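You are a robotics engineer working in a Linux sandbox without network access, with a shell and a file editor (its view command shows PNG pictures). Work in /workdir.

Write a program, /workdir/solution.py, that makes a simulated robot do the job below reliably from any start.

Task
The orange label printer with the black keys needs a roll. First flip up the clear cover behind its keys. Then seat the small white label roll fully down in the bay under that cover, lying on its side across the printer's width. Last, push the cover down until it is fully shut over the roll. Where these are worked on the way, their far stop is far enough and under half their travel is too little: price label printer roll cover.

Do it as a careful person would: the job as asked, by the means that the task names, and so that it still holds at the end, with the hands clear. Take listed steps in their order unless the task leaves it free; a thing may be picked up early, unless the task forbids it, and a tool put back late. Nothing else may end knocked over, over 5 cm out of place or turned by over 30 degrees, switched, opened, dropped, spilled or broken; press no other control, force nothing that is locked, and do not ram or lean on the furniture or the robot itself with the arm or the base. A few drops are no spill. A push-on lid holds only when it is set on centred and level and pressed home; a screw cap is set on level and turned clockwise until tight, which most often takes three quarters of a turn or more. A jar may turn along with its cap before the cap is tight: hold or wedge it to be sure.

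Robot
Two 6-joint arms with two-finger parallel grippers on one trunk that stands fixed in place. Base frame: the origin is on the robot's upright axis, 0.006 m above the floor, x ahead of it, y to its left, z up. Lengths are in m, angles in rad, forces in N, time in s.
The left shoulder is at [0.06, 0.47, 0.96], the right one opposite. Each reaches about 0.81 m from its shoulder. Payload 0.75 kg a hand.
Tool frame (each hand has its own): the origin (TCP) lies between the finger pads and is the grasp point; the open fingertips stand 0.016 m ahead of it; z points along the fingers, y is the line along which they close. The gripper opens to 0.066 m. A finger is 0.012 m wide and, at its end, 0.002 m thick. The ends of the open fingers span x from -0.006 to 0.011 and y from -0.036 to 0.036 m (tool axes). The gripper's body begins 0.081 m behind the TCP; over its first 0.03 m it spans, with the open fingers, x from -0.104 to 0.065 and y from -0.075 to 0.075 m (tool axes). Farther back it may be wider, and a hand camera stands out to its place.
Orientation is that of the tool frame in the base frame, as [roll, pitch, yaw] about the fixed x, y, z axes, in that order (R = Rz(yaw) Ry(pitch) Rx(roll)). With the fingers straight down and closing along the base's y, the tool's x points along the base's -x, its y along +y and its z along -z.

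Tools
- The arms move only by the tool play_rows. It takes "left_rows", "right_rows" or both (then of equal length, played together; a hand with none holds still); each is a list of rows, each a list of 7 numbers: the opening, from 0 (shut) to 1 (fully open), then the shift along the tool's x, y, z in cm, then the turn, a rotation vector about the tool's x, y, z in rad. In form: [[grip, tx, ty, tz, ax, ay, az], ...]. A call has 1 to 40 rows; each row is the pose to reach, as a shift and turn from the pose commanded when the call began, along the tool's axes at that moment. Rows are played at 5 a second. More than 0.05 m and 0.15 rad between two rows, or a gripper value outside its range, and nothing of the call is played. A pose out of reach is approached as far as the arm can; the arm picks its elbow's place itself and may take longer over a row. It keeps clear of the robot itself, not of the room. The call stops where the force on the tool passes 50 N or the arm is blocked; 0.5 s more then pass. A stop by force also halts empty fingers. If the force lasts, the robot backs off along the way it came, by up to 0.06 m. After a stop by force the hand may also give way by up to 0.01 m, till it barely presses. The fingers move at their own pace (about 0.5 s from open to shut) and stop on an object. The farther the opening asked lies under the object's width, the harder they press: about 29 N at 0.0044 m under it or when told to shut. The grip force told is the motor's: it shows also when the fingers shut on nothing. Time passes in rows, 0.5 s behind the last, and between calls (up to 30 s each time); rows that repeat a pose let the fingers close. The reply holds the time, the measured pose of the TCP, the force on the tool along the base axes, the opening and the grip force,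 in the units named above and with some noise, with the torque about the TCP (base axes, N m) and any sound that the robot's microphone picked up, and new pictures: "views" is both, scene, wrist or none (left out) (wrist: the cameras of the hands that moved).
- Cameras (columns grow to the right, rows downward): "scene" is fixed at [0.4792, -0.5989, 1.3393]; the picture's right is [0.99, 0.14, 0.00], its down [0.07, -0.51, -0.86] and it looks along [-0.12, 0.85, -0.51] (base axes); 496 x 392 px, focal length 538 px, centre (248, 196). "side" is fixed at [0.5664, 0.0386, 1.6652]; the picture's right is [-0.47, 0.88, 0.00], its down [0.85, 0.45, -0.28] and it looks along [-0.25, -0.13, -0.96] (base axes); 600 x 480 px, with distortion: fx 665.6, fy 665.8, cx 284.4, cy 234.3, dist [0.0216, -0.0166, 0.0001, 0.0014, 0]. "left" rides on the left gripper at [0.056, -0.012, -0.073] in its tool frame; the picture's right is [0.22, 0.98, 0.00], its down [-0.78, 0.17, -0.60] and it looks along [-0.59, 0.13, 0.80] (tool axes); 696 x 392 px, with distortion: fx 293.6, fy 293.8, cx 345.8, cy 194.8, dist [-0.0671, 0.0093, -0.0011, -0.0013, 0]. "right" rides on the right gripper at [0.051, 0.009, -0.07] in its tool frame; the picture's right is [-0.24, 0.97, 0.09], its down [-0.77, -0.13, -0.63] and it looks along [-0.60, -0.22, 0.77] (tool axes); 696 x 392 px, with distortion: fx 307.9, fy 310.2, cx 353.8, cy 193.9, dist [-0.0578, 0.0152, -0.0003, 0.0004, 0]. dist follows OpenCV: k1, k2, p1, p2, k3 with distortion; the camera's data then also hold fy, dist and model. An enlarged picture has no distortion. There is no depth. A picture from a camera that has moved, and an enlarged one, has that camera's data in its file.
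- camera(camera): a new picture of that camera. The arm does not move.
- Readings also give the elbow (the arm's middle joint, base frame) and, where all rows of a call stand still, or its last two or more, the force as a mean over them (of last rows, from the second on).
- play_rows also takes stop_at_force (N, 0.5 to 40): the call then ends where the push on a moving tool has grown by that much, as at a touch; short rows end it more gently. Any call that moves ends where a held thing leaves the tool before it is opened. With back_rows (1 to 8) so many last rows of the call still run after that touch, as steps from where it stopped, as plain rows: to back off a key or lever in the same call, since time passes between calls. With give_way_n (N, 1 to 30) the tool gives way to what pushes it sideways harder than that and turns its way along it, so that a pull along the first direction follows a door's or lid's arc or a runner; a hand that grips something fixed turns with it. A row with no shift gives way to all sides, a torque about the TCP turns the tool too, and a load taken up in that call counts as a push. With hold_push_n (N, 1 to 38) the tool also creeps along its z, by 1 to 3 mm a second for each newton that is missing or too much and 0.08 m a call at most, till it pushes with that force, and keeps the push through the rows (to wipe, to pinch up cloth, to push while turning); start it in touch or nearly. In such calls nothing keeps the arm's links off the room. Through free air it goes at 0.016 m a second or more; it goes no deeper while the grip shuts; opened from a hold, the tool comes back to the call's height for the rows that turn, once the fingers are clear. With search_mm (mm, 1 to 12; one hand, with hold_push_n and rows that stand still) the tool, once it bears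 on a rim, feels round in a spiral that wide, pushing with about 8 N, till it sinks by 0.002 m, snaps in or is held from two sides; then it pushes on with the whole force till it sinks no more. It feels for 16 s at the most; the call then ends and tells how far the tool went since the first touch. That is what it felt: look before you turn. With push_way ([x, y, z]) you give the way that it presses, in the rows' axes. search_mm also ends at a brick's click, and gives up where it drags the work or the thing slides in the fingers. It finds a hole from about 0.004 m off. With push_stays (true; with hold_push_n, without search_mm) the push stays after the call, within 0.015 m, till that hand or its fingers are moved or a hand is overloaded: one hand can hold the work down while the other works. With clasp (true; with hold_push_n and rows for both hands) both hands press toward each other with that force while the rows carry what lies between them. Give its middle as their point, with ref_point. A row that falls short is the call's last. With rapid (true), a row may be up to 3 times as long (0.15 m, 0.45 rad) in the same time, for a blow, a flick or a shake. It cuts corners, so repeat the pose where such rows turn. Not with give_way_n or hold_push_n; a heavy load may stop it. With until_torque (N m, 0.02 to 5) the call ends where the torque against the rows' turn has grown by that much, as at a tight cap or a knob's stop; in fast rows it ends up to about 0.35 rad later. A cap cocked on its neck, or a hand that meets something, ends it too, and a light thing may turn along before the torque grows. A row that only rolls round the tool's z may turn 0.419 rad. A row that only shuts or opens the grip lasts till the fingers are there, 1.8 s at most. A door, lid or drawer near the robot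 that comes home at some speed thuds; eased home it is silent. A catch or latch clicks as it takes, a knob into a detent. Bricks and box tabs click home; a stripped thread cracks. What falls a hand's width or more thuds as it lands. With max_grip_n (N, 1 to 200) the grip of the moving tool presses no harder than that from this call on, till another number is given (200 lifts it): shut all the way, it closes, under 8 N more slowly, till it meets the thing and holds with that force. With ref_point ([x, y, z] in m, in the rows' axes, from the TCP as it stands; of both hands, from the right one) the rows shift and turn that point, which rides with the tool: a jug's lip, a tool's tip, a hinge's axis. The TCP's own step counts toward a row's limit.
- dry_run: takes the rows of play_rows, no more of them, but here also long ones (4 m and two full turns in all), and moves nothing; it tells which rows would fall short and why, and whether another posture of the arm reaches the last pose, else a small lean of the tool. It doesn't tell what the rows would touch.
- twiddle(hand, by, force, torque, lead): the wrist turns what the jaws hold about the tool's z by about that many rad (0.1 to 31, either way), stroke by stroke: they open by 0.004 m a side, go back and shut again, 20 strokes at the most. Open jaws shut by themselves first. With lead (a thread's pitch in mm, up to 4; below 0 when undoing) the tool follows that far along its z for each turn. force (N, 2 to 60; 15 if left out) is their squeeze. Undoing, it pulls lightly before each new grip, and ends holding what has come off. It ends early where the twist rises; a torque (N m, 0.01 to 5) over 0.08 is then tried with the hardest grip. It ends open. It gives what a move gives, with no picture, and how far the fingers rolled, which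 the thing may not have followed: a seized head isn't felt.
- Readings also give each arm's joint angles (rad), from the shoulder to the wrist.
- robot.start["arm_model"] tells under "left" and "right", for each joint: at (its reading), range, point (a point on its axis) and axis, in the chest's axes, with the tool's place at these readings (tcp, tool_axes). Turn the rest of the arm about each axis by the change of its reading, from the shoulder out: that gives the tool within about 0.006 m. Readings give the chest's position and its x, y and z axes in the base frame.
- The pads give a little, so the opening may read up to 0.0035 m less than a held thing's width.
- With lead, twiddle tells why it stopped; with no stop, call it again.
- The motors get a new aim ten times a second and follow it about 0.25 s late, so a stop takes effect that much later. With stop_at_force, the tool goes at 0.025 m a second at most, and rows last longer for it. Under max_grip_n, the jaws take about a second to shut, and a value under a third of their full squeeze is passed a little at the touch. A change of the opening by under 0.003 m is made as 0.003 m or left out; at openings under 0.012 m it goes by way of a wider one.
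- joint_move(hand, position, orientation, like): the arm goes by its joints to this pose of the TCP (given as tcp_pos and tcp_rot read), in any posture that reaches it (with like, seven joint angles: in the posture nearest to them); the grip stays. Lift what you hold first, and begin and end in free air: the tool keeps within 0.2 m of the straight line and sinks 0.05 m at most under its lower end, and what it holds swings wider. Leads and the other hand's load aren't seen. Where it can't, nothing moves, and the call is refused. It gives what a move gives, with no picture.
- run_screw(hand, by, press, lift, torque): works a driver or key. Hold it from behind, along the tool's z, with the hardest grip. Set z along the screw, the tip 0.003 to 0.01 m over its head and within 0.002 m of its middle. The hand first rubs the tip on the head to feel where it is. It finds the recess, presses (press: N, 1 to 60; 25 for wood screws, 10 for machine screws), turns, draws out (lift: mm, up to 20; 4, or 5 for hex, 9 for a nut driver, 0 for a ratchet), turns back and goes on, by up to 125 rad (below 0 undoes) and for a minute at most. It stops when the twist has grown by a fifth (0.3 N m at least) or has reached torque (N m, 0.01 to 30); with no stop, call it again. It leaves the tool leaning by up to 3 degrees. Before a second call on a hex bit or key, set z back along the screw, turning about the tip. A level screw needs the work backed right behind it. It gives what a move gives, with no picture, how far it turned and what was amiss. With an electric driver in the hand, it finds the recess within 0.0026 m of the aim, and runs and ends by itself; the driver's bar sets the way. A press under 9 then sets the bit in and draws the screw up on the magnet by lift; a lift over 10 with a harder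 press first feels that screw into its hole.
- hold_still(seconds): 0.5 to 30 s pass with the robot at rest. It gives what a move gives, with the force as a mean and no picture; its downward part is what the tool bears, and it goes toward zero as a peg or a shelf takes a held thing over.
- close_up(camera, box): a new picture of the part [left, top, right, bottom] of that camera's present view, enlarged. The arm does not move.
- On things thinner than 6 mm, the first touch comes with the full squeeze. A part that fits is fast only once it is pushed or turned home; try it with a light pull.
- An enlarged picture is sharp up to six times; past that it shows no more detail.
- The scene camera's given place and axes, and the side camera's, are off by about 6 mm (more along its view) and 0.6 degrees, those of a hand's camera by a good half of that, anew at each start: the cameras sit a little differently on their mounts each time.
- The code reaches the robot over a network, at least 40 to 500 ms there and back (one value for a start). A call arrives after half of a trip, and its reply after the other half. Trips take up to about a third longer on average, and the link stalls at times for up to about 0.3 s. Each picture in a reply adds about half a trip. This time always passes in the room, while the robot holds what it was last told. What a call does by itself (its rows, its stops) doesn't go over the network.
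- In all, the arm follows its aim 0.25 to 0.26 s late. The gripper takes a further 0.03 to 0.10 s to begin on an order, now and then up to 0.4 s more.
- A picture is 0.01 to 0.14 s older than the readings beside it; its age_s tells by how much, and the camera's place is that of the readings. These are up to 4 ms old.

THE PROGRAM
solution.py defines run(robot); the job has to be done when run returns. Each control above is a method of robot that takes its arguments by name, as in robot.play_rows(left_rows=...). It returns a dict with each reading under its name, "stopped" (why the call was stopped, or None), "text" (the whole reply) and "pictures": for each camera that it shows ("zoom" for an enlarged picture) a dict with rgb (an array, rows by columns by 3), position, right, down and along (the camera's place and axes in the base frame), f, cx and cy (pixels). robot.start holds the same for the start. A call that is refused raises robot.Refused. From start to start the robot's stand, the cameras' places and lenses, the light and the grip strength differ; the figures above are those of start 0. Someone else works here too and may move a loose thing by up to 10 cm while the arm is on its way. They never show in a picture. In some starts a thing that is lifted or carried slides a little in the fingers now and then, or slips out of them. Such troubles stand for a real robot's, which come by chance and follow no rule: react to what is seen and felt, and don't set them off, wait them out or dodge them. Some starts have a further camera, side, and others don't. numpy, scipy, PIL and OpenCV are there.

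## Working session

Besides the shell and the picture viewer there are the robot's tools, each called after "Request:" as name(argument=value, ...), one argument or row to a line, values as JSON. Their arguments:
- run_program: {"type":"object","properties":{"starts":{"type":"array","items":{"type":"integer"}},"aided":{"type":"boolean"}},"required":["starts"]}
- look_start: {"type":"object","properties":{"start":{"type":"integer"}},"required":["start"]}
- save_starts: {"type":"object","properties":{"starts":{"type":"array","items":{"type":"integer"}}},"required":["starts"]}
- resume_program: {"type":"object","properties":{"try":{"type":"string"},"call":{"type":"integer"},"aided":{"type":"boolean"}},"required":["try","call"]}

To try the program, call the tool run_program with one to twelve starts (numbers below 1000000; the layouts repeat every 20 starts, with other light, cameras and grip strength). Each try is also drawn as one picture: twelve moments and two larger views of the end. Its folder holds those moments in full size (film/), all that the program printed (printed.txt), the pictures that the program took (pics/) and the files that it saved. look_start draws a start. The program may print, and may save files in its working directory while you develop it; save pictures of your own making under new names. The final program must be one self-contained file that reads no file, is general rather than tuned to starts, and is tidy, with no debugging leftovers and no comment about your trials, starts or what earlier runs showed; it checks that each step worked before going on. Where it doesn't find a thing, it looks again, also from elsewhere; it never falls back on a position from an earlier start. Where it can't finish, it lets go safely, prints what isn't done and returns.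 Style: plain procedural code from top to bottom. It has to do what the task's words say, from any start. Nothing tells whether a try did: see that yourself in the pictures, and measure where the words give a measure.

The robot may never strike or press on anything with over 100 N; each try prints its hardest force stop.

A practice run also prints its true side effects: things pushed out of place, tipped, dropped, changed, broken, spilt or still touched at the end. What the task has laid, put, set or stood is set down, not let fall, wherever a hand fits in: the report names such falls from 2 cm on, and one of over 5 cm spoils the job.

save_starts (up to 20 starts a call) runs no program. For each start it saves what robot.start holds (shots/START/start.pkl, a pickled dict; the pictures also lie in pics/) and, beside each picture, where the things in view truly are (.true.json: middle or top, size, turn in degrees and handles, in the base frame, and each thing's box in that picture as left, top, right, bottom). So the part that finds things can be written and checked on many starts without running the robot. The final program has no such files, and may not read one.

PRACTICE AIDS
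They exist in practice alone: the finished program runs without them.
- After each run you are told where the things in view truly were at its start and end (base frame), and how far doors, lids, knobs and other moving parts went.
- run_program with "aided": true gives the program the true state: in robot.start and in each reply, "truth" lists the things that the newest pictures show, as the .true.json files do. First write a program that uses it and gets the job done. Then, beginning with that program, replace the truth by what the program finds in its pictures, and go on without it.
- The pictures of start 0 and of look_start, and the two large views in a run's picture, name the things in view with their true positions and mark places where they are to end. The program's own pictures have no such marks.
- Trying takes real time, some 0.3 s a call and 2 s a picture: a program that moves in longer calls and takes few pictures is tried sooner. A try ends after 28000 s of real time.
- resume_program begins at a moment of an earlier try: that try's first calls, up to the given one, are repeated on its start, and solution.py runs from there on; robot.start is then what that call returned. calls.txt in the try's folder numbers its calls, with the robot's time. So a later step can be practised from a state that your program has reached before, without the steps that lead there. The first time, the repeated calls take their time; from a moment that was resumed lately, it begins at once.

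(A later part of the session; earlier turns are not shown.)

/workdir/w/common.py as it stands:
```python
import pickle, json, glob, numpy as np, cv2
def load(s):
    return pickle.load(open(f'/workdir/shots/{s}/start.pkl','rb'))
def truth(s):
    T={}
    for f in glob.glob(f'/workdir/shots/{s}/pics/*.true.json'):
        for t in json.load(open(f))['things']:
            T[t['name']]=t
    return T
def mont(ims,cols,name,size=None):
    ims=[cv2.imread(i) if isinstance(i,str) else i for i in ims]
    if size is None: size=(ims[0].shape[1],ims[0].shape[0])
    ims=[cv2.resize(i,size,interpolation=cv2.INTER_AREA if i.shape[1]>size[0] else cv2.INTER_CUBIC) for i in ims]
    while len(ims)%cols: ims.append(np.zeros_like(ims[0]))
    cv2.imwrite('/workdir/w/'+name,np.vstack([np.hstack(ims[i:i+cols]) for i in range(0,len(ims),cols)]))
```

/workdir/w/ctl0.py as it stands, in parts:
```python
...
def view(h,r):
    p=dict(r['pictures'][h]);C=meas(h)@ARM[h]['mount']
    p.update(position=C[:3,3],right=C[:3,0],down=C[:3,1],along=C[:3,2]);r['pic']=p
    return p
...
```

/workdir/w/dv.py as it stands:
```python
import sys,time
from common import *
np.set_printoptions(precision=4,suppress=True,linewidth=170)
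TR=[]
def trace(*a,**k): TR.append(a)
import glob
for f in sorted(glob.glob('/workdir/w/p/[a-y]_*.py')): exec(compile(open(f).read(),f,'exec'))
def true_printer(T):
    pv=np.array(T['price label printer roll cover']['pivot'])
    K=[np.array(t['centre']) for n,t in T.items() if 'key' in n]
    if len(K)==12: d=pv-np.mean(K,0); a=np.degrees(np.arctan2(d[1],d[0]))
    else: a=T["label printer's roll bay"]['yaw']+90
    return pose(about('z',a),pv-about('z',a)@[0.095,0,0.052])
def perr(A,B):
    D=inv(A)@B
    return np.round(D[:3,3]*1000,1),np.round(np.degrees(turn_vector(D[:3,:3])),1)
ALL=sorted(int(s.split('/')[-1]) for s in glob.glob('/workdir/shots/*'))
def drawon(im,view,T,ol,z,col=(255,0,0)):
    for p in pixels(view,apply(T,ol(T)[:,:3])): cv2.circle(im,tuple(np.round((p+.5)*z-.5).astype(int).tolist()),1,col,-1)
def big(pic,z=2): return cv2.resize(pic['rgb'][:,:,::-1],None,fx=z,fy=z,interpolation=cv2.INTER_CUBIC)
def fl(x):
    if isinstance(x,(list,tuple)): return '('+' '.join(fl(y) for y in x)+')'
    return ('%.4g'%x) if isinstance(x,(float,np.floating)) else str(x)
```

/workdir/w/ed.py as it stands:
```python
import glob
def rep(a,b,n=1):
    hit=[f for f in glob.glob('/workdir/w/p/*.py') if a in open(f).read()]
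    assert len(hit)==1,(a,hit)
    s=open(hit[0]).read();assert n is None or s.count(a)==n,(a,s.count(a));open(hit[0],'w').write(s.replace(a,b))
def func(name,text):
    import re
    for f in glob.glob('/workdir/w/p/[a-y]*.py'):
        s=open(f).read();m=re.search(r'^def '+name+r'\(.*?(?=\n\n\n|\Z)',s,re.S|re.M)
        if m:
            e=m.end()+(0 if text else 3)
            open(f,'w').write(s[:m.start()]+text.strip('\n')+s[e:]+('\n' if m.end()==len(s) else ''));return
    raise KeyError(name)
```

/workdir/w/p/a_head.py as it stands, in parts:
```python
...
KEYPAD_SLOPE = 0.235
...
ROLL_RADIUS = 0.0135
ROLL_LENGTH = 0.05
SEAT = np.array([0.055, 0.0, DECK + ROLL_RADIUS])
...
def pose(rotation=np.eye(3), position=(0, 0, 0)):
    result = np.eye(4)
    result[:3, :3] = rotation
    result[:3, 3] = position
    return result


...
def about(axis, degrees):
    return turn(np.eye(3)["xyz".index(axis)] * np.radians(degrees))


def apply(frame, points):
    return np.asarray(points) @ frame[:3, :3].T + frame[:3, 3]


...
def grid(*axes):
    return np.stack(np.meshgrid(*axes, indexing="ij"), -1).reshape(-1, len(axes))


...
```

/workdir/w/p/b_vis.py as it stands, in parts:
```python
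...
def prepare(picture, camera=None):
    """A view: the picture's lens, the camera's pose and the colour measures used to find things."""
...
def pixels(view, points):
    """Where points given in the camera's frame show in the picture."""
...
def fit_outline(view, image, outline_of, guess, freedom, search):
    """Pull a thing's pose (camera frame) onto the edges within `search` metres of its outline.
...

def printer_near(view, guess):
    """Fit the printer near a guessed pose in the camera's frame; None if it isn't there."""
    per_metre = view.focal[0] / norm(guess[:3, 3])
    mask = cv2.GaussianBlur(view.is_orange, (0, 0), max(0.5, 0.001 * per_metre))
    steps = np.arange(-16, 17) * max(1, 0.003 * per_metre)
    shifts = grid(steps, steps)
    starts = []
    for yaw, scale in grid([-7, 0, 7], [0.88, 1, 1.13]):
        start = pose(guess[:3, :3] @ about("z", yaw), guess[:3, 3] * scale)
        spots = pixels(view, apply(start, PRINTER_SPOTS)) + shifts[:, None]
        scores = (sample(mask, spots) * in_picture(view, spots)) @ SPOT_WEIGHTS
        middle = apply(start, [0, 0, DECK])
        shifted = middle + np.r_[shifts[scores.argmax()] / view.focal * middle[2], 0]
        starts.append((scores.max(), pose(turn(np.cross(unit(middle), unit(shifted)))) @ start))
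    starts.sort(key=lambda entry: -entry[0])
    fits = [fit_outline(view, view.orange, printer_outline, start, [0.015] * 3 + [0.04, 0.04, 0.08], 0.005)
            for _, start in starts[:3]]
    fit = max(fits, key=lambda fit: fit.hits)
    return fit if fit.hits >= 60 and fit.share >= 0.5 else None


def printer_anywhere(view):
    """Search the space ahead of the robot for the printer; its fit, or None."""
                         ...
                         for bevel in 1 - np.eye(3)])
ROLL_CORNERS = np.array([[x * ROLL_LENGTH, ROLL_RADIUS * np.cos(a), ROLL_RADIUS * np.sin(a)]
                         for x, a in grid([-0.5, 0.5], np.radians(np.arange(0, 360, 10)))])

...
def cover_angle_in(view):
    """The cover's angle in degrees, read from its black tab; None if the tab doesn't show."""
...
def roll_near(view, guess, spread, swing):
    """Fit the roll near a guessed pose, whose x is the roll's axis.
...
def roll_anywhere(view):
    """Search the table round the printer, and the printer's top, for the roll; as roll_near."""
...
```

View /workdir/w/a.png

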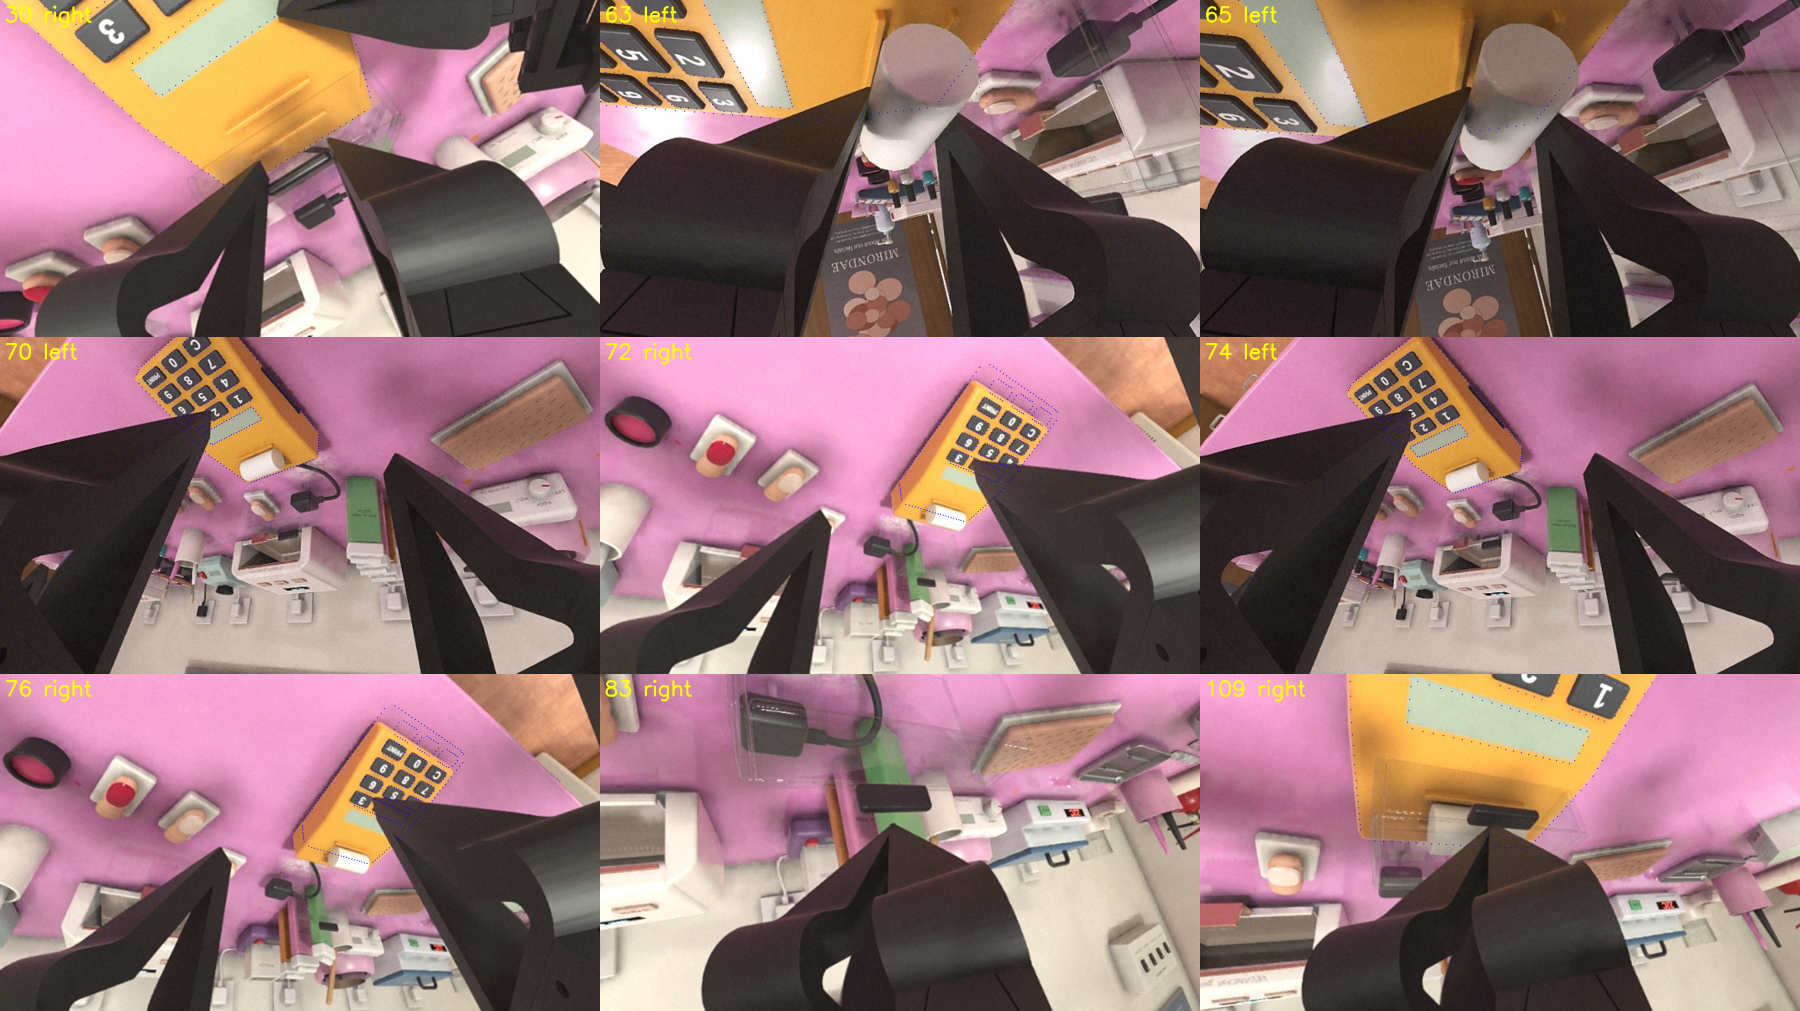

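```bash
cd /workdir/w && cat > t20.py <<'E'
from dv import *
d=glob.glob(f'/workdir/runs/{sys.argv[1]}*')[0];L=pickle.load(open(d+'/log.pkl','rb'))
for e in L[int(sys.argv[2]):int(sys.argv[3])]:
    r=e['r']
    if 't' in r: print(e['n'],r['t'],*[fl(np.round(np.array(r[s+'_'+k])*m,1).tolist()) for s in('left','right') for k,m in (('tcp_pos',1000),('wrist_force',1),('wrist_torque',10))])
E
python t20.py 011 18 34; cat coll.py; cat t13.py; ls ../runs/011_start1/film
```

```text
18 32.8 (406.9 22 871.8) (-8.6 10.5 6) (0 0.2 -1.7) (425.9 -32.3 896.9) (-10.3 -12.7 4.3) (2 1.4 0.4)
20 35.6 (409.7 -5.8 862.6) (-9.8 11.8 5.7) (-2.7 1.8 -3.2) (426 -32.3 896.9) (-10.6 -11 4.7) (1.5 1.1 0)
21 38.5 (412.6 -6 863.7) (3.7 -9.5 26.3) (-7.6 5.8 -5.1) (426.5 -32.3 896.4) (-8.2 -11.9 3.5) (5.2 1.4 2.6)
22 41.0 (412.3 -6 863.6) (3.4 -9.1 27.5) (-7.5 4.7 -4.1) (429.3 -33.3 901.8) (-1.9 -4.1 -10.5) (2.5 2.2 2.7)
23 43.3 (412.2 -6 863.6) (2.4 -8.9 26.1) (-7.9 5.3 -4.8) (433 -33.1 908.3) (-2.1 -5.1 -9.1) (2.7 1.2 0.2)
24 45.8 (412.2 -5.8 863.4) (2.1 -9.2 26.9) (-6.8 4.3 -4.3) (435.1 -33.1 910.1) (-11.9 -12.9 0.5) (0.1 -1.8 -3.7)
25 48.2 (412.1 -5.8 863.3) (2.4 -9.3 27) (-7.7 6 -4.5) (438.4 -33.2 913.9) (-14 -14.3 1.8) (2.5 1 -1.8)
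26 50.5 (412.1 -5.8 863.4) (3.3 -7.9 27.2) (-8 5.7 -4.7) (441.1 -33.6 917.1) (-17.3 -17.3 -1.3) (-1 0 -4.7)
27 52.8 (412.1 -5.7 863.3) (1.1 -7.7 26.3) (-6.7 4.7 -4.4) (445.2 -33.1 921.3) (-20.5 -21.8 -0.6) (2.6 2.4 -1.2)
28 55.1 (412.1 -5.7 863.4) (2.6 -8.9 27) (-7.6 4.9 -4.4) (448.5 -32.4 924) (-21.8 -23.6 -1) (2.4 2 -1.3)
29 57.6 (411.6 -5.6 863.4) (2.5 -7.7 26.7) (-8.1 5.1 -4.7) (453.2 -32.5 928.1) (-15.3 -10.5 7.1) (-5.3 6.7 -5.6)
31 59.7 (411.1 -5.9 863.2) (2.5 -9.1 28.3) (-5.9 3.3 -6.3) (454.8 -28.1 932.6) (-14.9 -10.5 1.8) (-2.8 3 -1.5)
32 65.8 (325.3 108.9 1023) (0.5 0.2 -8.8) (-3.7 -1.6 -0.5) (455.4 -28.2 933.1) (-9.6 -6 5.3) (-2.8 2.5 -2.2)
33 67.9 (325.4 108.8 1024) (0.4 0.6 -8.9) (-3.9 -1.7 -0.2) (417.4 -33.8 957) (12.1 16.2 -1.9) (2.3 -2.1 0.6)
from ctl0 import *
from scipy.spatial import cKDTree
def box(x,y,z,s=0.005):
    g=[np.linspace(a,b,max(2,int(abs(b-a)/s)+2)) for a,b in(x,y,z)];V=np.stack(np.meshgrid(*g,indexing='ij'),-1)
    m=np.ones(V.shape[:3],bool);m[1:-1,1:-1,1:-1]=False;return V[m]
def hand(op,side):
    o=[box((-.036,.028),(-.075,.075),(-.105,-.081)),box((-.032,.028),(-.03,.03),(-.23,-.1)),box((-.113,-.06),(-.024,.024),(-.143,-.105)),box((-.102,-.06),(-.024,.024),(-.105,-.088)),box((-.06,-.03),(-.012,.012),(-.135,-.105)),box((.03,.067),(side*.002,side*.028),(-.09,-.067))]
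    for z in np.arange(.0175,-.081,-.003):
        t=min(1,(.0175-z)/.0575)
        for s in(-1,1): o.append(box((-.0024-.026*t,.0064+.021*t),(s*op/2,s*(op/2+.002+.026*t)),(z,z),.003))
    return np.vstack(o)
def top(X):
    u,v=X[:,0],np.abs(X[:,1]);h=np.minimum(.05,.0467+.235*u)+0.003*((u<-.015)&(v<.047))
    return np.where((np.abs(u)<.095)&(v<.06),h,0)
def cover_pts(a):
    X=np.vstack([box((.024,.094),(-.05,.05),(.079,.082),.003),box((.024,.027),(-.05,.05),(.051,.082),.003)]+[box((.024,.094),(s*.047,s*.05),(.051,.082),.003) for s in(-1,1)]+[box((.013,.024),(-.015,.015),(.077,.082),.003)])
    return (X-[.0943,0,.052])@Ry(rad(a)).T+[.0943,0,.052]
def ori(az,p,roll=0): return Rz(rad(az))@Ry(rad(-p))@DOWN@Rz(rad(roll))
from coll import *
HR=hand(.03,1);HL=hand(0,-1);CV=cKDTree(np.vstack([cover_pts(a) for a in(0,10,20,30)]))
Ls=[]
for az,p,r,u,v in((-80,56,-20,.002,.03),(-85,57,-15,0,.03),(-90,58,0,-.001,.03),(-85,60,0,-.001,.03),(-80,62,0,0,.03),(-80,62,10,0,.03),(-85,62,10,0,.03),(-85,65,13,0,.028),(-75,65,13,0,.028),(-80,64,-10,0,.03)):
    X=apply(at(ori(az,p,r),[u,v,.05]),HL);far=HL[:,2]<0
    print((az,p,r,u,v),'cover %.0f'%(1000*CV.query(X)[0].min()),'table %.0f'%(1000*X[:,2].min()),'top %.0f'%(1000*(X[:,2]-top(X))[far].min()));Ls.append(cKDTree(X[far]))
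for az,t,p,dp in((10,0,40,0),(0,10,40,0),(0,15,40,0),(0,15,35,0),(0,20,35,0),(0,15,30,0),(3,15,35,0)):
    X=np.vstack([apply(at(Rz(rad(az))@Rx(rad(t))@ori(0,p+dp*a/30),cov(a,.0183,.0805),np.array([0,0,.011])),HR) for a in(0,15,30)])
    print((az,t,p,dp),[int(1000*L.query(X)[0].min()) for L in Ls])
00_0s.png
01_16s.png
02_38s.png
03_58s.png
04_78s.png
05_105s.png
06_128s.png
07_161s.png
08_167s.png
09_174s.png
10_184s.png
11_201s.png
```

View /workdir/runs/011_start1/film/03_58s.png

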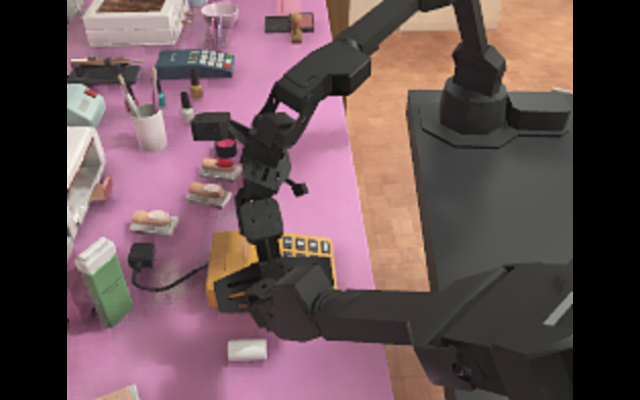

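```bash
cd /workdir/w && cat > e5.py <<'E'
from ed import *
rep('''    fits = [fit_outline(view, view.orange, printer_outline, start, [0.015] * 3 + [0.04, 0.04, 0.08], 0.005)
            for _, start in starts[:3]]
    fit = max(fits, key=lambda fit: fit.hits)
    return fit if''','''    fit = best_printer_fit(view, [guess] + [start for _, start in starts[:3]])
    key_row = 0.02 * np.array([1, 0, KEYPAD_SLOPE])
    fit = best_printer_fit(view, [fit.pose @ pose(position=rows * key_row) for rows in (0, -1, 1)])
    return fit if''')
rep('''def printer_near(''','''def best_printer_fit(view, guesses):
    freedom = [0.015, 0.015, 0.015, 0.04, 0.04, 0.08]
    return max((fit_outline(view, view.orange, printer_outline, guess, freedom, 0.005) for guess in guesses),
               key=lambda fit: fit.hits)


def printer_near(''')
E
python e5.py; cat > t21.py <<'E'
from dv import *
d=glob.glob(f'/workdir/runs/011*')[0];L=pickle.load(open(d+'/log.pkl','rb'))
ims=[]
for n in(70,72,74,76):
    e=L[n];p=list(e['r']['pictures'].values())[0];v=prepare(p,e['view']['camera']);t=time.time()
    f=printer_near(v,e['view']['printer']);print(n,f.hits,f.share,time.time()-t);v.printer=f.pose
    s,r=roll_anywhere(v);print(TR[-1]);print(cover_angle_in(v))
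    print(roll_near(v,pose(about('z',90),SEAT),[.003,.015,0],0))
    im=big(p,8);drawon(im,v,v.printer@r,roll_outline,8);c=(pixels(v,apply(v.printer,SEAT))*8).astype(int);ims.append(im[c[1]-250:c[1]+250,c[0]-350:c[0]+350])
mont(ims,2,'a.png',(700,500))
E
python t21.py
```

```text
70 311 0.8428184281842819 0.09444904327392578
('rolls', [(np.float64(0.7), [55, 3, 63], -87), (np.float64(0.65), [56, 2, 63], -89), (np.float64(0.5), [105, -55, 14], -90)])
89.41905834898095
(np.float64(0.6333333333333333), array([[-0.0005, -1.    , -0.0001,  0.0559],
       [ 1.    , -0.0005, -0.    ,  0.0017],
       [ 0.    , -0.0001,  1.    ,  0.0634],
       [ 0.    ,  0.    ,  0.    ,  1.    ]]))
72 325 0.8312020460358056 0.08942317962646484
('rolls', [(np.float64(0.77), [55, 1, 63], -93), (np.float64(0.72), [56, 2, 63], -91), (np.float64(0.53), [106, 61, 14], -90)])
89.59892981481433
(np.float64(0.7), array([[ 0.0003, -1.    , -0.0001,  0.056 ],
       [ 1.    ,  0.0003,  0.0003,  0.0018],
       [-0.0003, -0.0001,  1.    ,  0.0634],
       [ 0.    ,  0.    ,  0.    ,  1.    ]]))
74 323 0.834625322997416 0.08092784881591797
('rolls', [(np.float64(0.93), [56, 2, 63], -89), (np.float64(0.93), [56, 2, 63], -89), (np.float64(0.48), [112, -59, 14], -91)])
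89.53232181376487
(np.float64(0.9166666666666666), array([[-0.0002, -1.    ,  0.0002,  0.0558],
       [ 1.    , -0.0002, -0.0002,  0.0022],
       [ 0.0002,  0.0002,  1.    ,  0.0634],
       [ 0.    ,  0.    ,  0.    ,  1.    ]]))
76 306 0.782608695652174 0.08455085754394531
('rolls', [(np.float64(0.97), [56, 2, 63], -90), (np.float64(0.97), [56, 2, 63], -90), (np.float64(0.48), [110, 64, 14], -89)])
89.59621042038502
(np.float64(0.95), array([[ 0.0003, -1.    , -0.    ,  0.056 ],
       [ 1.    ,  0.0003,  0.0004,  0.0017],
       [-0.0004, -0.    ,  1.    ,  0.0634],
       [ 0.    ,  0.    ,  0.    ,  1.    ]]))
```

View /workdir/w/a.png

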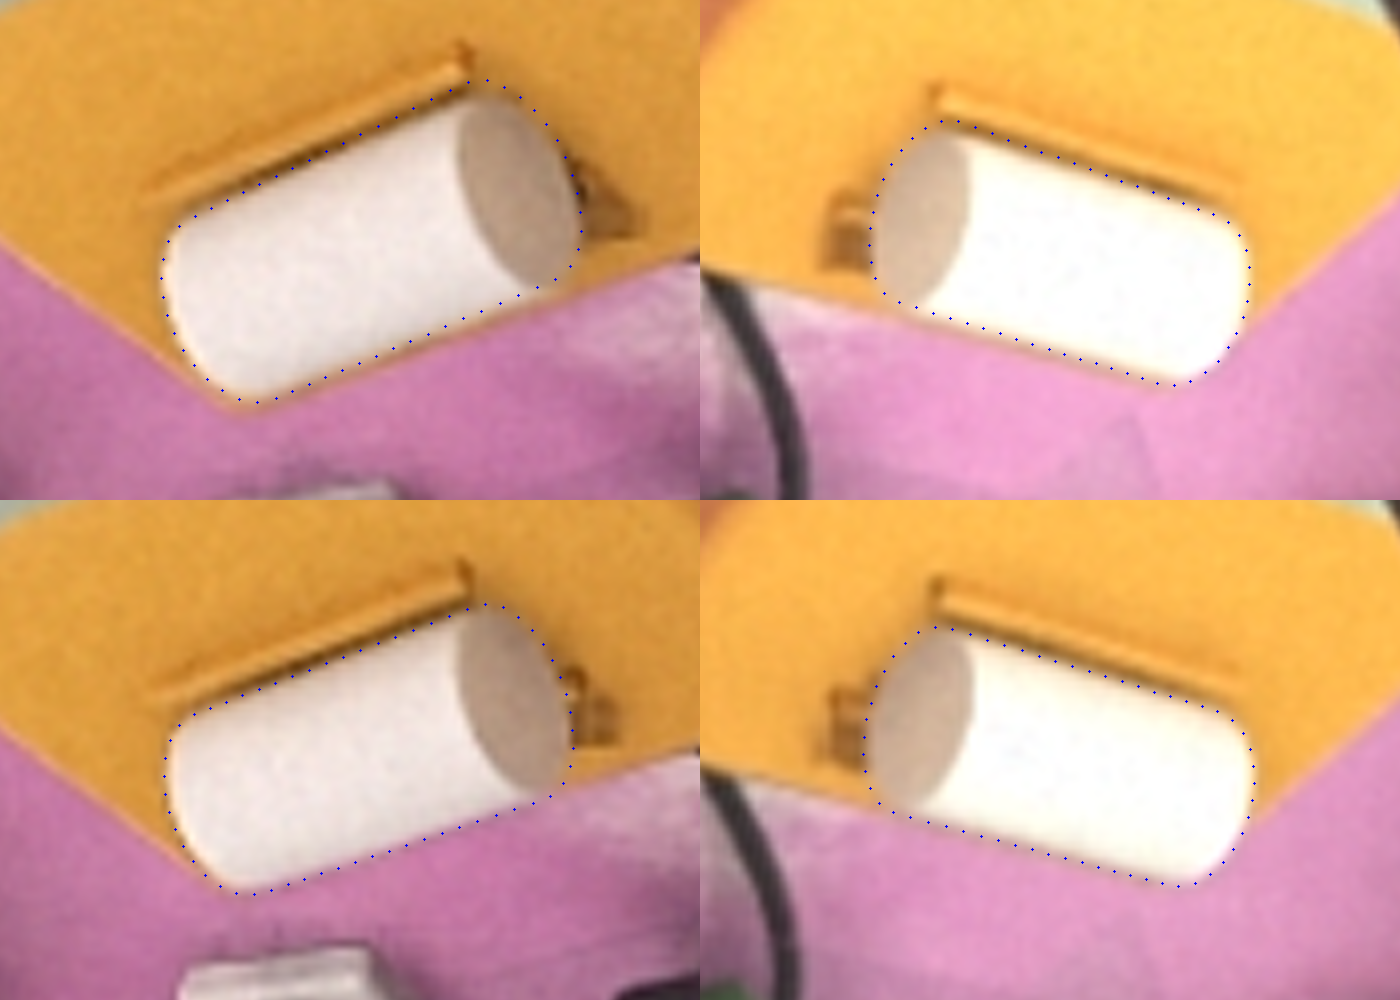

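```bash
cd /workdir/w && cat t10.py; cat common.py; python - <<'E'
from dv import *
S=set()
for s in ALL:
    T=truth(s)
    S.add(tuple(tuple(T[k]['size']) if k in T and 'size' in T[k] else None for k in('label roll','price label printer','price label printer roll cover')))
print(S)
E
```

```text
from dv import *
for s in ALL[int(sys.argv[1]):int(sys.argv[2])]:
    S=load(s);P=true_printer(truth(s))
    for c in sys.argv[3:]:
        t=time.time();v=prepare(S['pictures'][c]);f=printer_anywhere(v);t1=time.time()-t
        if not f: print(s,c,'none');continue
        v.printer=f.pose;TR.clear();a=cover_angle_in(v);roll_anywhere(v)
        print(s,c,f.hits,round(f.share,2),*[x.round().astype(int) for x in perr(P,v.camera@f.pose)],fl(TR[0][1:]),fl(TR[1][1][:2]),'%.1f %.1f'%(t1,time.time()-t))
import pickle, json, glob, numpy as np, cv2
def load(s):
    return pickle.load(open(f'/workdir/shots/{s}/start.pkl','rb'))
def truth(s):
    T={}
    for f in glob.glob(f'/workdir/shots/{s}/pics/*.true.json'):
        for t in json.load(open(f))['things']:
            T[t['name']]=t
    return T
def mont(ims,cols,name,size=None):
    ims=[cv2.imread(i) if isinstance(i,str) else i for i in ims]
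    if size is None: size=(ims[0].shape[1],ims[0].shape[0])
    ims=[cv2.resize(i,size,interpolation=cv2.INTER_AREA if i.shape[1]>size[0] else cv2.INTER_CUBIC) for i in ims]
    while len(ims)%cols: ims.append(np.zeros_like(ims[0]))
    cv2.imwrite('/workdir/w/'+name,np.vstack([np.hstack(ims[i:i+cols]) for i in range(0,len(ims),cols)]))
{((0.027, 0.027, 0.05), (0.12, 0.19, 0.055), None), ((0.027, 0.027, 0.05), None, None)}
```

```bash
cd /workdir/w && cat > e6.py <<'E'
from ed import *
rep('''ROLL_CORNERS = np.array([[x * ROLL_LENGTH, ROLL_RADIUS * np.cos(a), ROLL_RADIUS * np.sin(a)]
                         for x, a in grid([-0.5, 0.5], np.radians(np.arange(0, 360, 10)))])''',
'''ROLL_CORNERS = 0.98 * np.array([[x * ROLL_LENGTH, ROLL_RADIUS * np.cos(a), ROLL_RADIUS * np.sin(a)]
                                for x, a in grid([-0.5, 0.5], np.radians(np.arange(0, 360, 10)))])''')
E
python e6.py; python t21.py | grep rolls; (python t10.py 0 20 left scene > o1.txt & python t10.py 20 40 left scene > o2.txt; wait); cat o1.txt o2.txt
```

```text
('rolls', [(np.float64(0.98), [55, 2, 63], -90), (np.float64(0.97), [55, 2, 63], -90), (np.float64(0.48), [106, -57, 13], -90)])
('rolls', [(np.float64(0.95), [55, 1, 64], -90), (np.float64(0.95), [55, 1, 64], -90), (np.float64(0.57), [106, 62, 13], -90)])
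('rolls', [(np.float64(0.97), [56, 2, 64], -90), (np.float64(0.97), [56, 2, 64], -90), (np.float64(0.52), [113, -61, 13], -91)])
('rolls', [(np.float64(0.95), [56, 1, 64], -90), (np.float64(0.95), [56, 1, 64], -90), (np.float64(0.52), [111, 65, 14], -89)])
0 left none
0 scene 391 1.0 [ 3  4 13] [0 0 0] (0.2 0.98 1) ((1 (35 141 14) 2) (0.7 (-61 -57 48) 13)) 0.6 0.8
1 left none
1 scene 381 0.97 [-4  5  5] [0 0 0] (0.1 0.98 1) ((0.98 (35 141 14) -1) (0.65 (115 -263 13) -22)) 0.6 0.8
2 left 275 0.7 [19 15 -3] [ 2 -2  2] (59 0.05 0) ((1 (34 141 14) 1) (1 (34 141 14) 1)) 0.6 0.8
2 scene 381 0.97 [ 2 -2 -2] [0 0 0] (0.1 0.98 1) ((0.6 (-142 -242 14) -90) (0.6 (-142 -242 14) -90)) 0.6 0.8
3 left none
3 scene 391 1.0 [ 1 -1  5] [0 0 1] (0.2 0.97 1) ((0.98 (35 141 14) 0) (0.72 (106 -112 13) 21)) 0.6 0.8
4 left 182 0.76 [-33  -9   4] [-2  4 -3] (-0 0.93 1) ((0.78 (34 141 14) 0) (0.77 (34 140 14) 1)) 0.6 0.8
4 scene 324 0.83 [  5  -4 -13] [0 1 0] (-0.4 0.92 0.97) ((0.68 (-43 -289 13) -52) (0.58 (-17 -77 14) -60)) 0.6 0.8
5 left 336 0.86 [18 -7  3] [ 0 -4 -1] (0.1 0.9 0.95) ((0.83 (35 142 14) 0) (0.82 (35 142 14) 0)) 0.6 0.8
5 scene 366 0.94 [ 3 -2 -1] [0 1 0] (0 0.95 0.83) ((0.83 (36 141 14) 0) (0.83 (36 141 14) 0)) 0.6 0.8
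6 left 333 0.89 [-22  13 -12] [-1  5  1] (0.1 0.83 0.85) ((0.58 (33 143 14) 1) (0.58 (36 141 14) 2)) 0.6 0.8
6 scene 386 0.99 [  1   9 -10] [1 0 0] (0.2 0.96 1) ((1 (34 142 14) 1) (1 (34 142 14) 1)) 0.6 0.8
7 left none
7 scene 355 0.91 [11  0 -5] [0 0 0] (-0.6 0.93 1) ((0.6 (34 138 14) -1) (0.55 (37 138 14) 1)) 0.7 0.9
8 left none
8 scene 299 0.76 [18  6  8] [1 1 1] (-1 0.96 1) ((0.93 (34 141 14) 1) (0.78 (144 -270 13) -4)) 0.7 0.9
9 left 229 0.81 [-24  -8   4] [-1  3 -2] (0 0.98 1) ((1 (34 141 14) 1) (1 (34 141 14) 1)) 0.6 0.8
9 scene 263 0.67 [-10   4   0] [ 0 -1  0] (-0.5 0.78 0.68) ((0.49 (176 -189 13) 5) (0.37 (120 -104 13) -93)) 0.6 0.8
10 left 334 0.85 [ 6  9 -4] [ 2 -2 -1] (0 0.48 0.45) ((0.72 (34 142 14) 1) (0.67 (35 142 14) 0)) 0.7 0.9
10 scene 275 0.7 [10  7  9] [0 0 0] (0.1 0.91 1) ((1 (34 140 14) -2) (1 (34 140 14) -2)) 0.7 0.9
11 left 323 0.83 [3 0 2] [-1  0  1] (50.5 0.09 0.07) ((1 (34 141 14) 1) (1 (34 141 14) 1)) 0.6 0.8
11 scene 349 0.89 [-9  1 -1] [0 1 0] (0.2 0.97 1) ((1 (35 140 14) -1) (0.62 (95 -266 14) 51)) 0.6 0.8
12 left 310 0.84 [5 0 1] [-1  0  1] (0 0.4 0.38) ((0.6 (34 140 14) 1) (0.58 (35 142 14) 0)) 0.6 0.8
12 scene 380 0.97 [-6  0  3] [0 0 0] (0.3 0.98 1) ((0.97 (34 141 14) 1) (0.88 (35 142 14) -2)) 0.6 0.8
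13 left 318 0.81 [19  5 -5] [ 1 -2  2] (8.9 0.08 0.05) ((1 (34 141 14) 0) (1 (34 141 14) 0)) 0.6 0.9
13 scene 391 1.0 [-7 -6  5] [0 0 0] (-0.2 0.97 1) ((1 (35 141 14) 1) (1 (35 141 14) 1)) 0.6 0.8
14 left 293 0.75 [34 34 -4] [ 2 -3  4] (57.2 0.13 0.12) ((1 (35 142 14) 1) (1 (35 142 14) 1)) 0.6 0.8
14 scene 270 0.69 [ 0 -9  7] [ 0 -1  0] (-0.6 0.67 0.58) ((1 (33 140 14) 0) (0.98 (33 140 14) 0)) 0.7 0.9
15 left 356 0.91 [-18  29 -16] [ 2  4 -2] (0.1 0.96 1) ((0.58 (34 140 14) 1) (0.57 (36 141 14) 2)) 0.6 0.8
15 scene 318 0.81 [2 3 0] [ 0  1 -1] (0.5 0.9 1) ((0.6 (0 -9 63) -90) (0.57 (117 -256 13) -31)) 0.6 0.8
16 left 285 0.73 [-3 -6 -2] [-1 -1 -2] (94.4 0.05 0.02) ((1 (35 142 14) 0) (1 (35 142 14) 0)) 0.6 0.8
16 scene 391 1.0 [-3  1 -4] [0 0 0] (0.2 0.98 1) ((0.67 (35 141 14) 2) (0.58 (158 -19 14) -77)) 0.6 0.8
17 left 298 0.93 [-14 -10   6] [-2  2  0] (0 0.39 0.33) ((1 (34 141 14) 1) (1 (34 141 14) 1)) 0.6 0.8
17 scene 387 0.99 [ 9 -2  0] [0 0 0] (0.1 0.98 1) ((0.62 (-41 55 48) -12) (0.58 (193 -277 14) 10)) 0.6 0.8
18 left 311 0.8 [-19  -4  -2] [ 0  2 -2] (89 0.1 0) ((1 (34 141 14) 0) (1 (34 141 14) 0)) 0.6 0.8
18 scene 352 0.9 [ 6  2 -1] [0 0 0] (-0.1 0.96 1) ((1 (35 141 14) -1) (1 (35 141 14) -1)) 0.6 0.8
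19 left 309 0.84 [3 2 0] [0 0 0] (-0 0.76 0.77) ((0.7 (34 141 14) 0) (0.63 (35 141 14) 0)) 0.6 0.8
19 scene 389 0.99 [ 4 -6  6] [0 0 0] (-0 0.97 1) ((0.95 (34 140 14) 0) (0.62 (163 -282 14) 25)) 0.6 0.8
20 left 272 0.7 [ -1 -23  12] [-2 -2 -2] (55 0.08 0.08) ((1 (34 141 14) 1) (1 (34 141 14) 1)) 0.7 0.9
20 scene none
41 left 272 0.76 [29 11  3] [ 1 -3  5] (63.1 0.13 0.08) ((0.68 (34 141 14) 1) (0.65 (35 141 14) 0)) 0.6 0.8
41 scene 384 0.98 [6 7 4] [0 0 0] (-0 0.94 1) ((1 (34 142 14) 1) (1 (34 142 14) 1)) 0.6 0.8
62 left 253 0.65 [19 13 -2] [ 2 -2  2] (64 0.09 0.05) ((1 (34 141 14) 1) (1 (34 141 14) 1)) 0.6 0.8
62 scene 357 0.91 [-7 10 -6] [0 1 0] (0.1 0.97 1) ((1 (34 141 14) 2) (1 (34 141 14) 2)) 0.7 0.9
83 left 325 0.83 [ 3 13  1] [0 1 3] (88.2 0.1 0.12) ((1 (34 141 14) 0) (1 (34 141 14) 1)) 0.6 0.8
83 scene 385 1.0 [ 5  6 -5] [0 0 0] (0.1 0.98 1) ((0.65 (156 -21 13) -75) (0.52 (2 378 13) -99)) 0.6 0.8
104 left 241 0.87 [-32  -6   2] [-2  5 -3] (-0 0.97 1) ((0.87 (34 141 14) 1) (0.83 (35 141 14) 0)) 0.6 0.8
104 scene 298 0.76 [-12  23   6] [1 0 0] (0.4 0.95 1) ((1 (36 140 14) -1) (0.72 (148 -261 14) 12)) 0.6 0.8
125 left 213 0.54 [ 20 -11  14] [ 0 -5  0] (79 0.05 0) ((1 (34 141 14) 1) (0.5 (41 141 14) -1)) 0.6 0.8
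125 scene 379 0.97 [2 0 2] [0 0 0] (-0.2 0.99 1) ((1 (35 140 14) 0) (1 (35 140 14) 0)) 0.6 0.8
146 left 274 0.74 [-25  13 -12] [-1  6  2] (81.5 0.07 0.12) ((1 (34 141 14) 1) (1 (34 141 14) 1)) 0.6 0.8
146 scene 363 0.93 [-2  3  6] [ 0  0 -1] (0.3 0.97 1) ((0.85 (35 142 14) 1) (0.68 (188 -264 13) 5)) 0.6 0.8
167 left none
167 scene 341 0.87 [-4  5 20] [0 0 0] (-0.3 0.96 1) ((1 (34 140 14) -1) (1 (34 140 14) -1)) 0.7 0.8
188 left 304 0.78 [16  4 -5] [ 2 -4 -3] (2.2 0.18 0.38) ((0.88 (34 142 14) 1) (0.88 (35 141 14) 1)) 0.6 0.8
188 scene 363 0.93 [-9  8 10] [0 1 0] (0 0.94 1) ((1 (34 140 14) 0) (0.67 (141 -270 13) -4)) 0.7 0.9
209 left 319 0.82 [-12   0 -15] [-1  2 -2] (4.3 0.28 0.38) ((1 (35 141 14) 1) (1 (35 141 14) 1)) 0.6 0.8
209 scene 224 0.57 [  2 -11   6] [0 0 0] (-0.1 0.9 1) ((1 (34 141 14) 0) (1 (35 141 14) 1)) 0.6 0.8
1230 left none
1230 scene none
2251 left 315 0.81 [ 7 -6  2] [-2 -1  1] (69.7 0.21 0.23) ((0.55 (33 143 14) 1) (0.43 (140 10 14) -88)) 0.6 0.8
2251 scene 360 0.92 [-10  12   7] [ 0  1 -1] (-0.1 0.98 1) ((1 (33 140 14) 2) (1 (34 140 14) 2)) 0.6 0.8
3272 left 328 0.84 [-1 -1  4] [-1  0  1] (-0.1 0.31 0.25) ((1 (34 141 14) 1) (1 (34 141 14) 1)) 0.6 0.8
3272 scene 380 0.97 [-8  6 -3] [ 0  0 -1] (0.3 0.99 1) ((1 (35 142 14) 0) (0.87 (34 141 14) 2)) 0.6 0.8
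4293 left none
4293 scene 314 0.8 [1 5 0] [ 0  1 -1] (-0.2 0.99 1) ((0.88 (34 141 14) 0) (0.52 (-155 -262 13) -92)) 0.7 0.9
5314 left none
5314 scene 391 1.0 [5 3 4] [0 0 0] (0.2 0.97 1) ((0.88 (35 142 14) 2) (0.73 (36 143 14) -1)) 0.6 0.8
60335 left 367 0.94 [-20  28 -20] [ 2  4 -2] (0.1 0.53 0.52) ((0.83 (35 140 14) 1) (0.83 (35 140 14) 1)) 0.6 0.8
60335 scene 391 1.0 [10 -5  7] [ 0 -1  0] (0.2 0.99 1) ((1 (35 141 14) 1) (0.45 (-152 285 13) 75)) 0.6 0.8
70356 left 268 0.69 [ -3 -10  -5] [ 0 -1 -2] (71.6 0.27 0.27) ((0.95 (34 142 14) 0) (0.88 (35 142 14) -1)) 0.6 0.8
70356 scene 391 1.0 [ -2 -12   5] [0 0 0] (0.3 0.99 1) ((1 (35 141 14) 1) (1 (35 141 14) 1)) 0.6 0.8
80377 left 214 0.85 [-1 -6  8] [-2  1  0] (-0 0.97 1) ((0.78 (34 141 14) 0) (0.67 (35 141 14) 0)) 0.6 0.8
80377 scene 284 0.73 [-6 10  9] [2 1 0] (-1.8 0.97 1) ((0.67 (-11 53 54) -10) (0.58 (129 -247 13) 41)) 0.6 0.8
900398 left 295 0.81 [-16  -2  -9] [ 0  2 -2] (77 0.18 0.12) ((0.73 (34 140 14) 1) (0.72 (34 142 14) 0)) 0.6 0.8
900398 scene none
990419 left 320 0.82 [ 1 -2 -1] [0 0 0] (27.2 0.2 0.28) ((0.55 (34 142 14) 1) (0.53 (35 142 14) 0)) 0.6 0.8
990419 scene 303 0.77 [-12  -3 -11] [1 2 1] (2.3 0.85 0.98) ((0.82 (38 140 14) -1) (0.82 (38 140 14) -1)) 0.6 0.8
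```

```bash
cd /workdir/w && cat > t22.py <<'E'
from dv import *
ims=[]
for s in ALL:
    S=load(s);P=true_printer(truth(s));p=S['pictures']['left'];v=prepare(p);f=printer_anywhere(v)
    if not f: continue
    v.printer=f.pose;sc,r=roll_near(v,pose(position=(.035,.141,.0135)),[.006,.006,0],5)
    im=big(p,3);drawon(im,v,v.printer@r,roll_outline,3);im=np.pad(im,((300,300),(300,300),(0,0)));c=(pixels(v,apply(v.printer,r[:3,3]))*3).astype(int)+300;im=im[c[1]-120:c[1]+120,c[0]-120:c[0]+120].copy()
    cv2.putText(im,f"{s} {sc:.2f}",(5,20),0,.7,(0,0,255),2);ims.append(im)
mont(ims,8,'a.png',(240,240))
E
python t22.py
```

```text
(no output)
```

View /workdir/w/a.png

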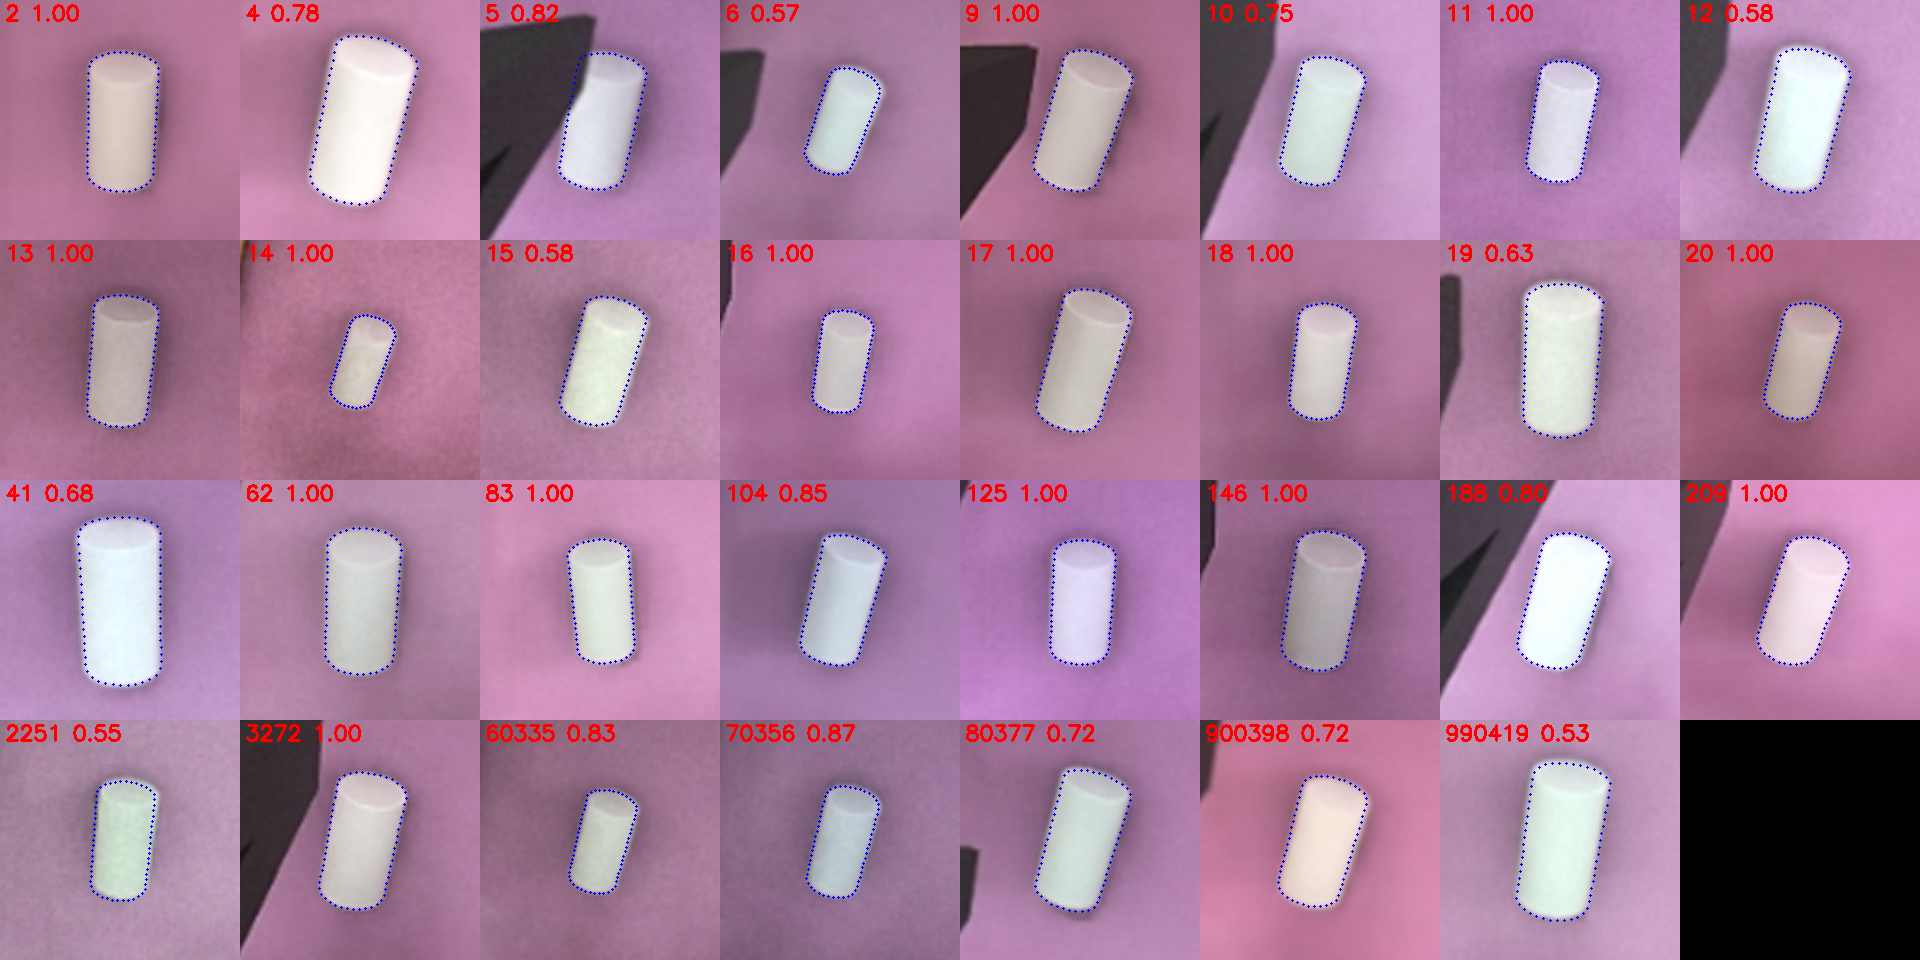

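```bash
cd /workdir/w && cat > t23.py <<'E'
from dv import *
import os
if not os.path.exists('pf.pkl'):
    F={}
    for s in ALL:
        S=load(s)
        for c in S['pictures']:
            if c=='right': continue
            f=printer_anywhere(prepare(S['pictures'][c]))
            if f: F[s,c]=f.pose
    pickle.dump(F,open('pf.pkl','wb'))
F=pickle.load(open('pf.pkl','rb'))
for tint,add in eval(sys.argv[1]):
    R={}
    for (s,c),P in F.items():
        p=load(s)['pictures'][c];v=prepare(p);v.printer=P
        rgb=cv2.GaussianBlur(p["rgb"].astype(np.float32),(0,0),0.7)*np.float32(tint)
        v.not_white=-(200+add)*rgb.min(2)/(rgb.max(2)+add)+2*np.maximum(70-rgb.max(2),0)
        sc,r=roll_anywhere(v);ok=norm(r[:2,3]-[.035,.141])<.006
        R.setdefault((c,bool(ok)),[]).append(round(sc*100))
    print(tint,add)
    for k in sorted(R): print('  ',k,len(R[k]),sorted(R[k])[:16] if k[1] else sorted(R[k]))
E
python t23.py "[((1,1,1),10)]"; (python t23.py "[((1.2,1,1.1),10),((1.2,1,1.1),60)]" > o1.txt & python t23.py "[((1.2,1,1.1),150),((1.25,1,1.2),60)]" >o2.txt; wait); cat o1.txt o2.txt
```

```text
(1, 1, 1) 10
   ('left', True) 31 [55, 55, 58, 58, 60, 68, 70, 72, 73, 78, 78, 83, 83, 87, 88, 95]
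   ('scene', False) 7 [49, 60, 60, 62, 67, 68, 72]
   ('scene', True) 30 [60, 68, 82, 83, 85, 88, 88, 93, 93, 97, 98, 98, 100, 100, 100, 100]
   ('side', False) 10 [60, 62, 62, 62, 65, 68, 75, 75, 84, 91]
   ('side', True) 28 [53, 53, 57, 60, 63, 65, 80, 83, 83, 83, 83, 83, 88, 90, 90, 90]
(1.2, 1, 1.1) 10
   ('left', True) 31 [82, 82, 82, 83, 83, 98, 98, 100, 100, 100, 100, 100, 100, 100, 100, 100]
   ('scene', False) 3 [55, 72, 86]
   ('scene', True) 34 [83, 87, 92, 93, 97, 97, 97, 98, 100, 100, 100, 100, 100, 100, 100, 100]
   ('side', False) 1 [91]
   ('side', True) 37 [62, 83, 83, 83, 83, 83, 83, 83, 83, 85, 85, 85, 88, 90, 90, 90]
(1.2, 1, 1.1) 60
   ('left', True) 31 [80, 98, 100, 100, 100, 100, 100, 100, 100, 100, 100, 100, 100, 100, 100, 100]
   ('scene', False) 3 [52, 55, 87]
   ('scene', True) 34 [73, 88, 90, 93, 100, 100, 100, 100, 100, 100, 100, 100, 100, 100, 100, 100]
   ('side', False) 2 [91, 94]
   ('side', True) 36 [83, 83, 85, 85, 87, 87, 88, 88, 93, 95, 95, 95, 100, 100, 100, 100]
(1.2, 1, 1.1) 150
   ('left', True) 31 [82, 100, 100, 100, 100, 100, 100, 100, 100, 100, 100, 100, 100, 100, 100, 100]
   ('scene', False) 4 [50, 55, 60, 87]
   ('scene', True) 33 [77, 85, 90, 93, 100, 100, 100, 100, 100, 100, 100, 100, 100, 100, 100, 100]
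   ('side', False) 1 [94]
   ('side', True) 37 [85, 87, 97, 97, 97, 97, 98, 98, 98, 98, 100, 100, 100, 100, 100, 100]
(1.25, 1, 1.2) 60
   ('left', True) 31 [80, 98, 100, 100, 100, 100, 100, 100, 100, 100, 100, 100, 100, 100, 100, 100]
   ('scene', False) 2 [51, 55]
   ('scene', True) 35 [73, 75, 88, 90, 93, 100, 100, 100, 100, 100, 100, 100, 100, 100, 100, 100]
   ('side', False) 2 [91, 94]
   ('side', True) 36 [83, 83, 83, 85, 85, 87, 87, 88, 92, 93, 95, 95, 97, 100, 100, 100]
```

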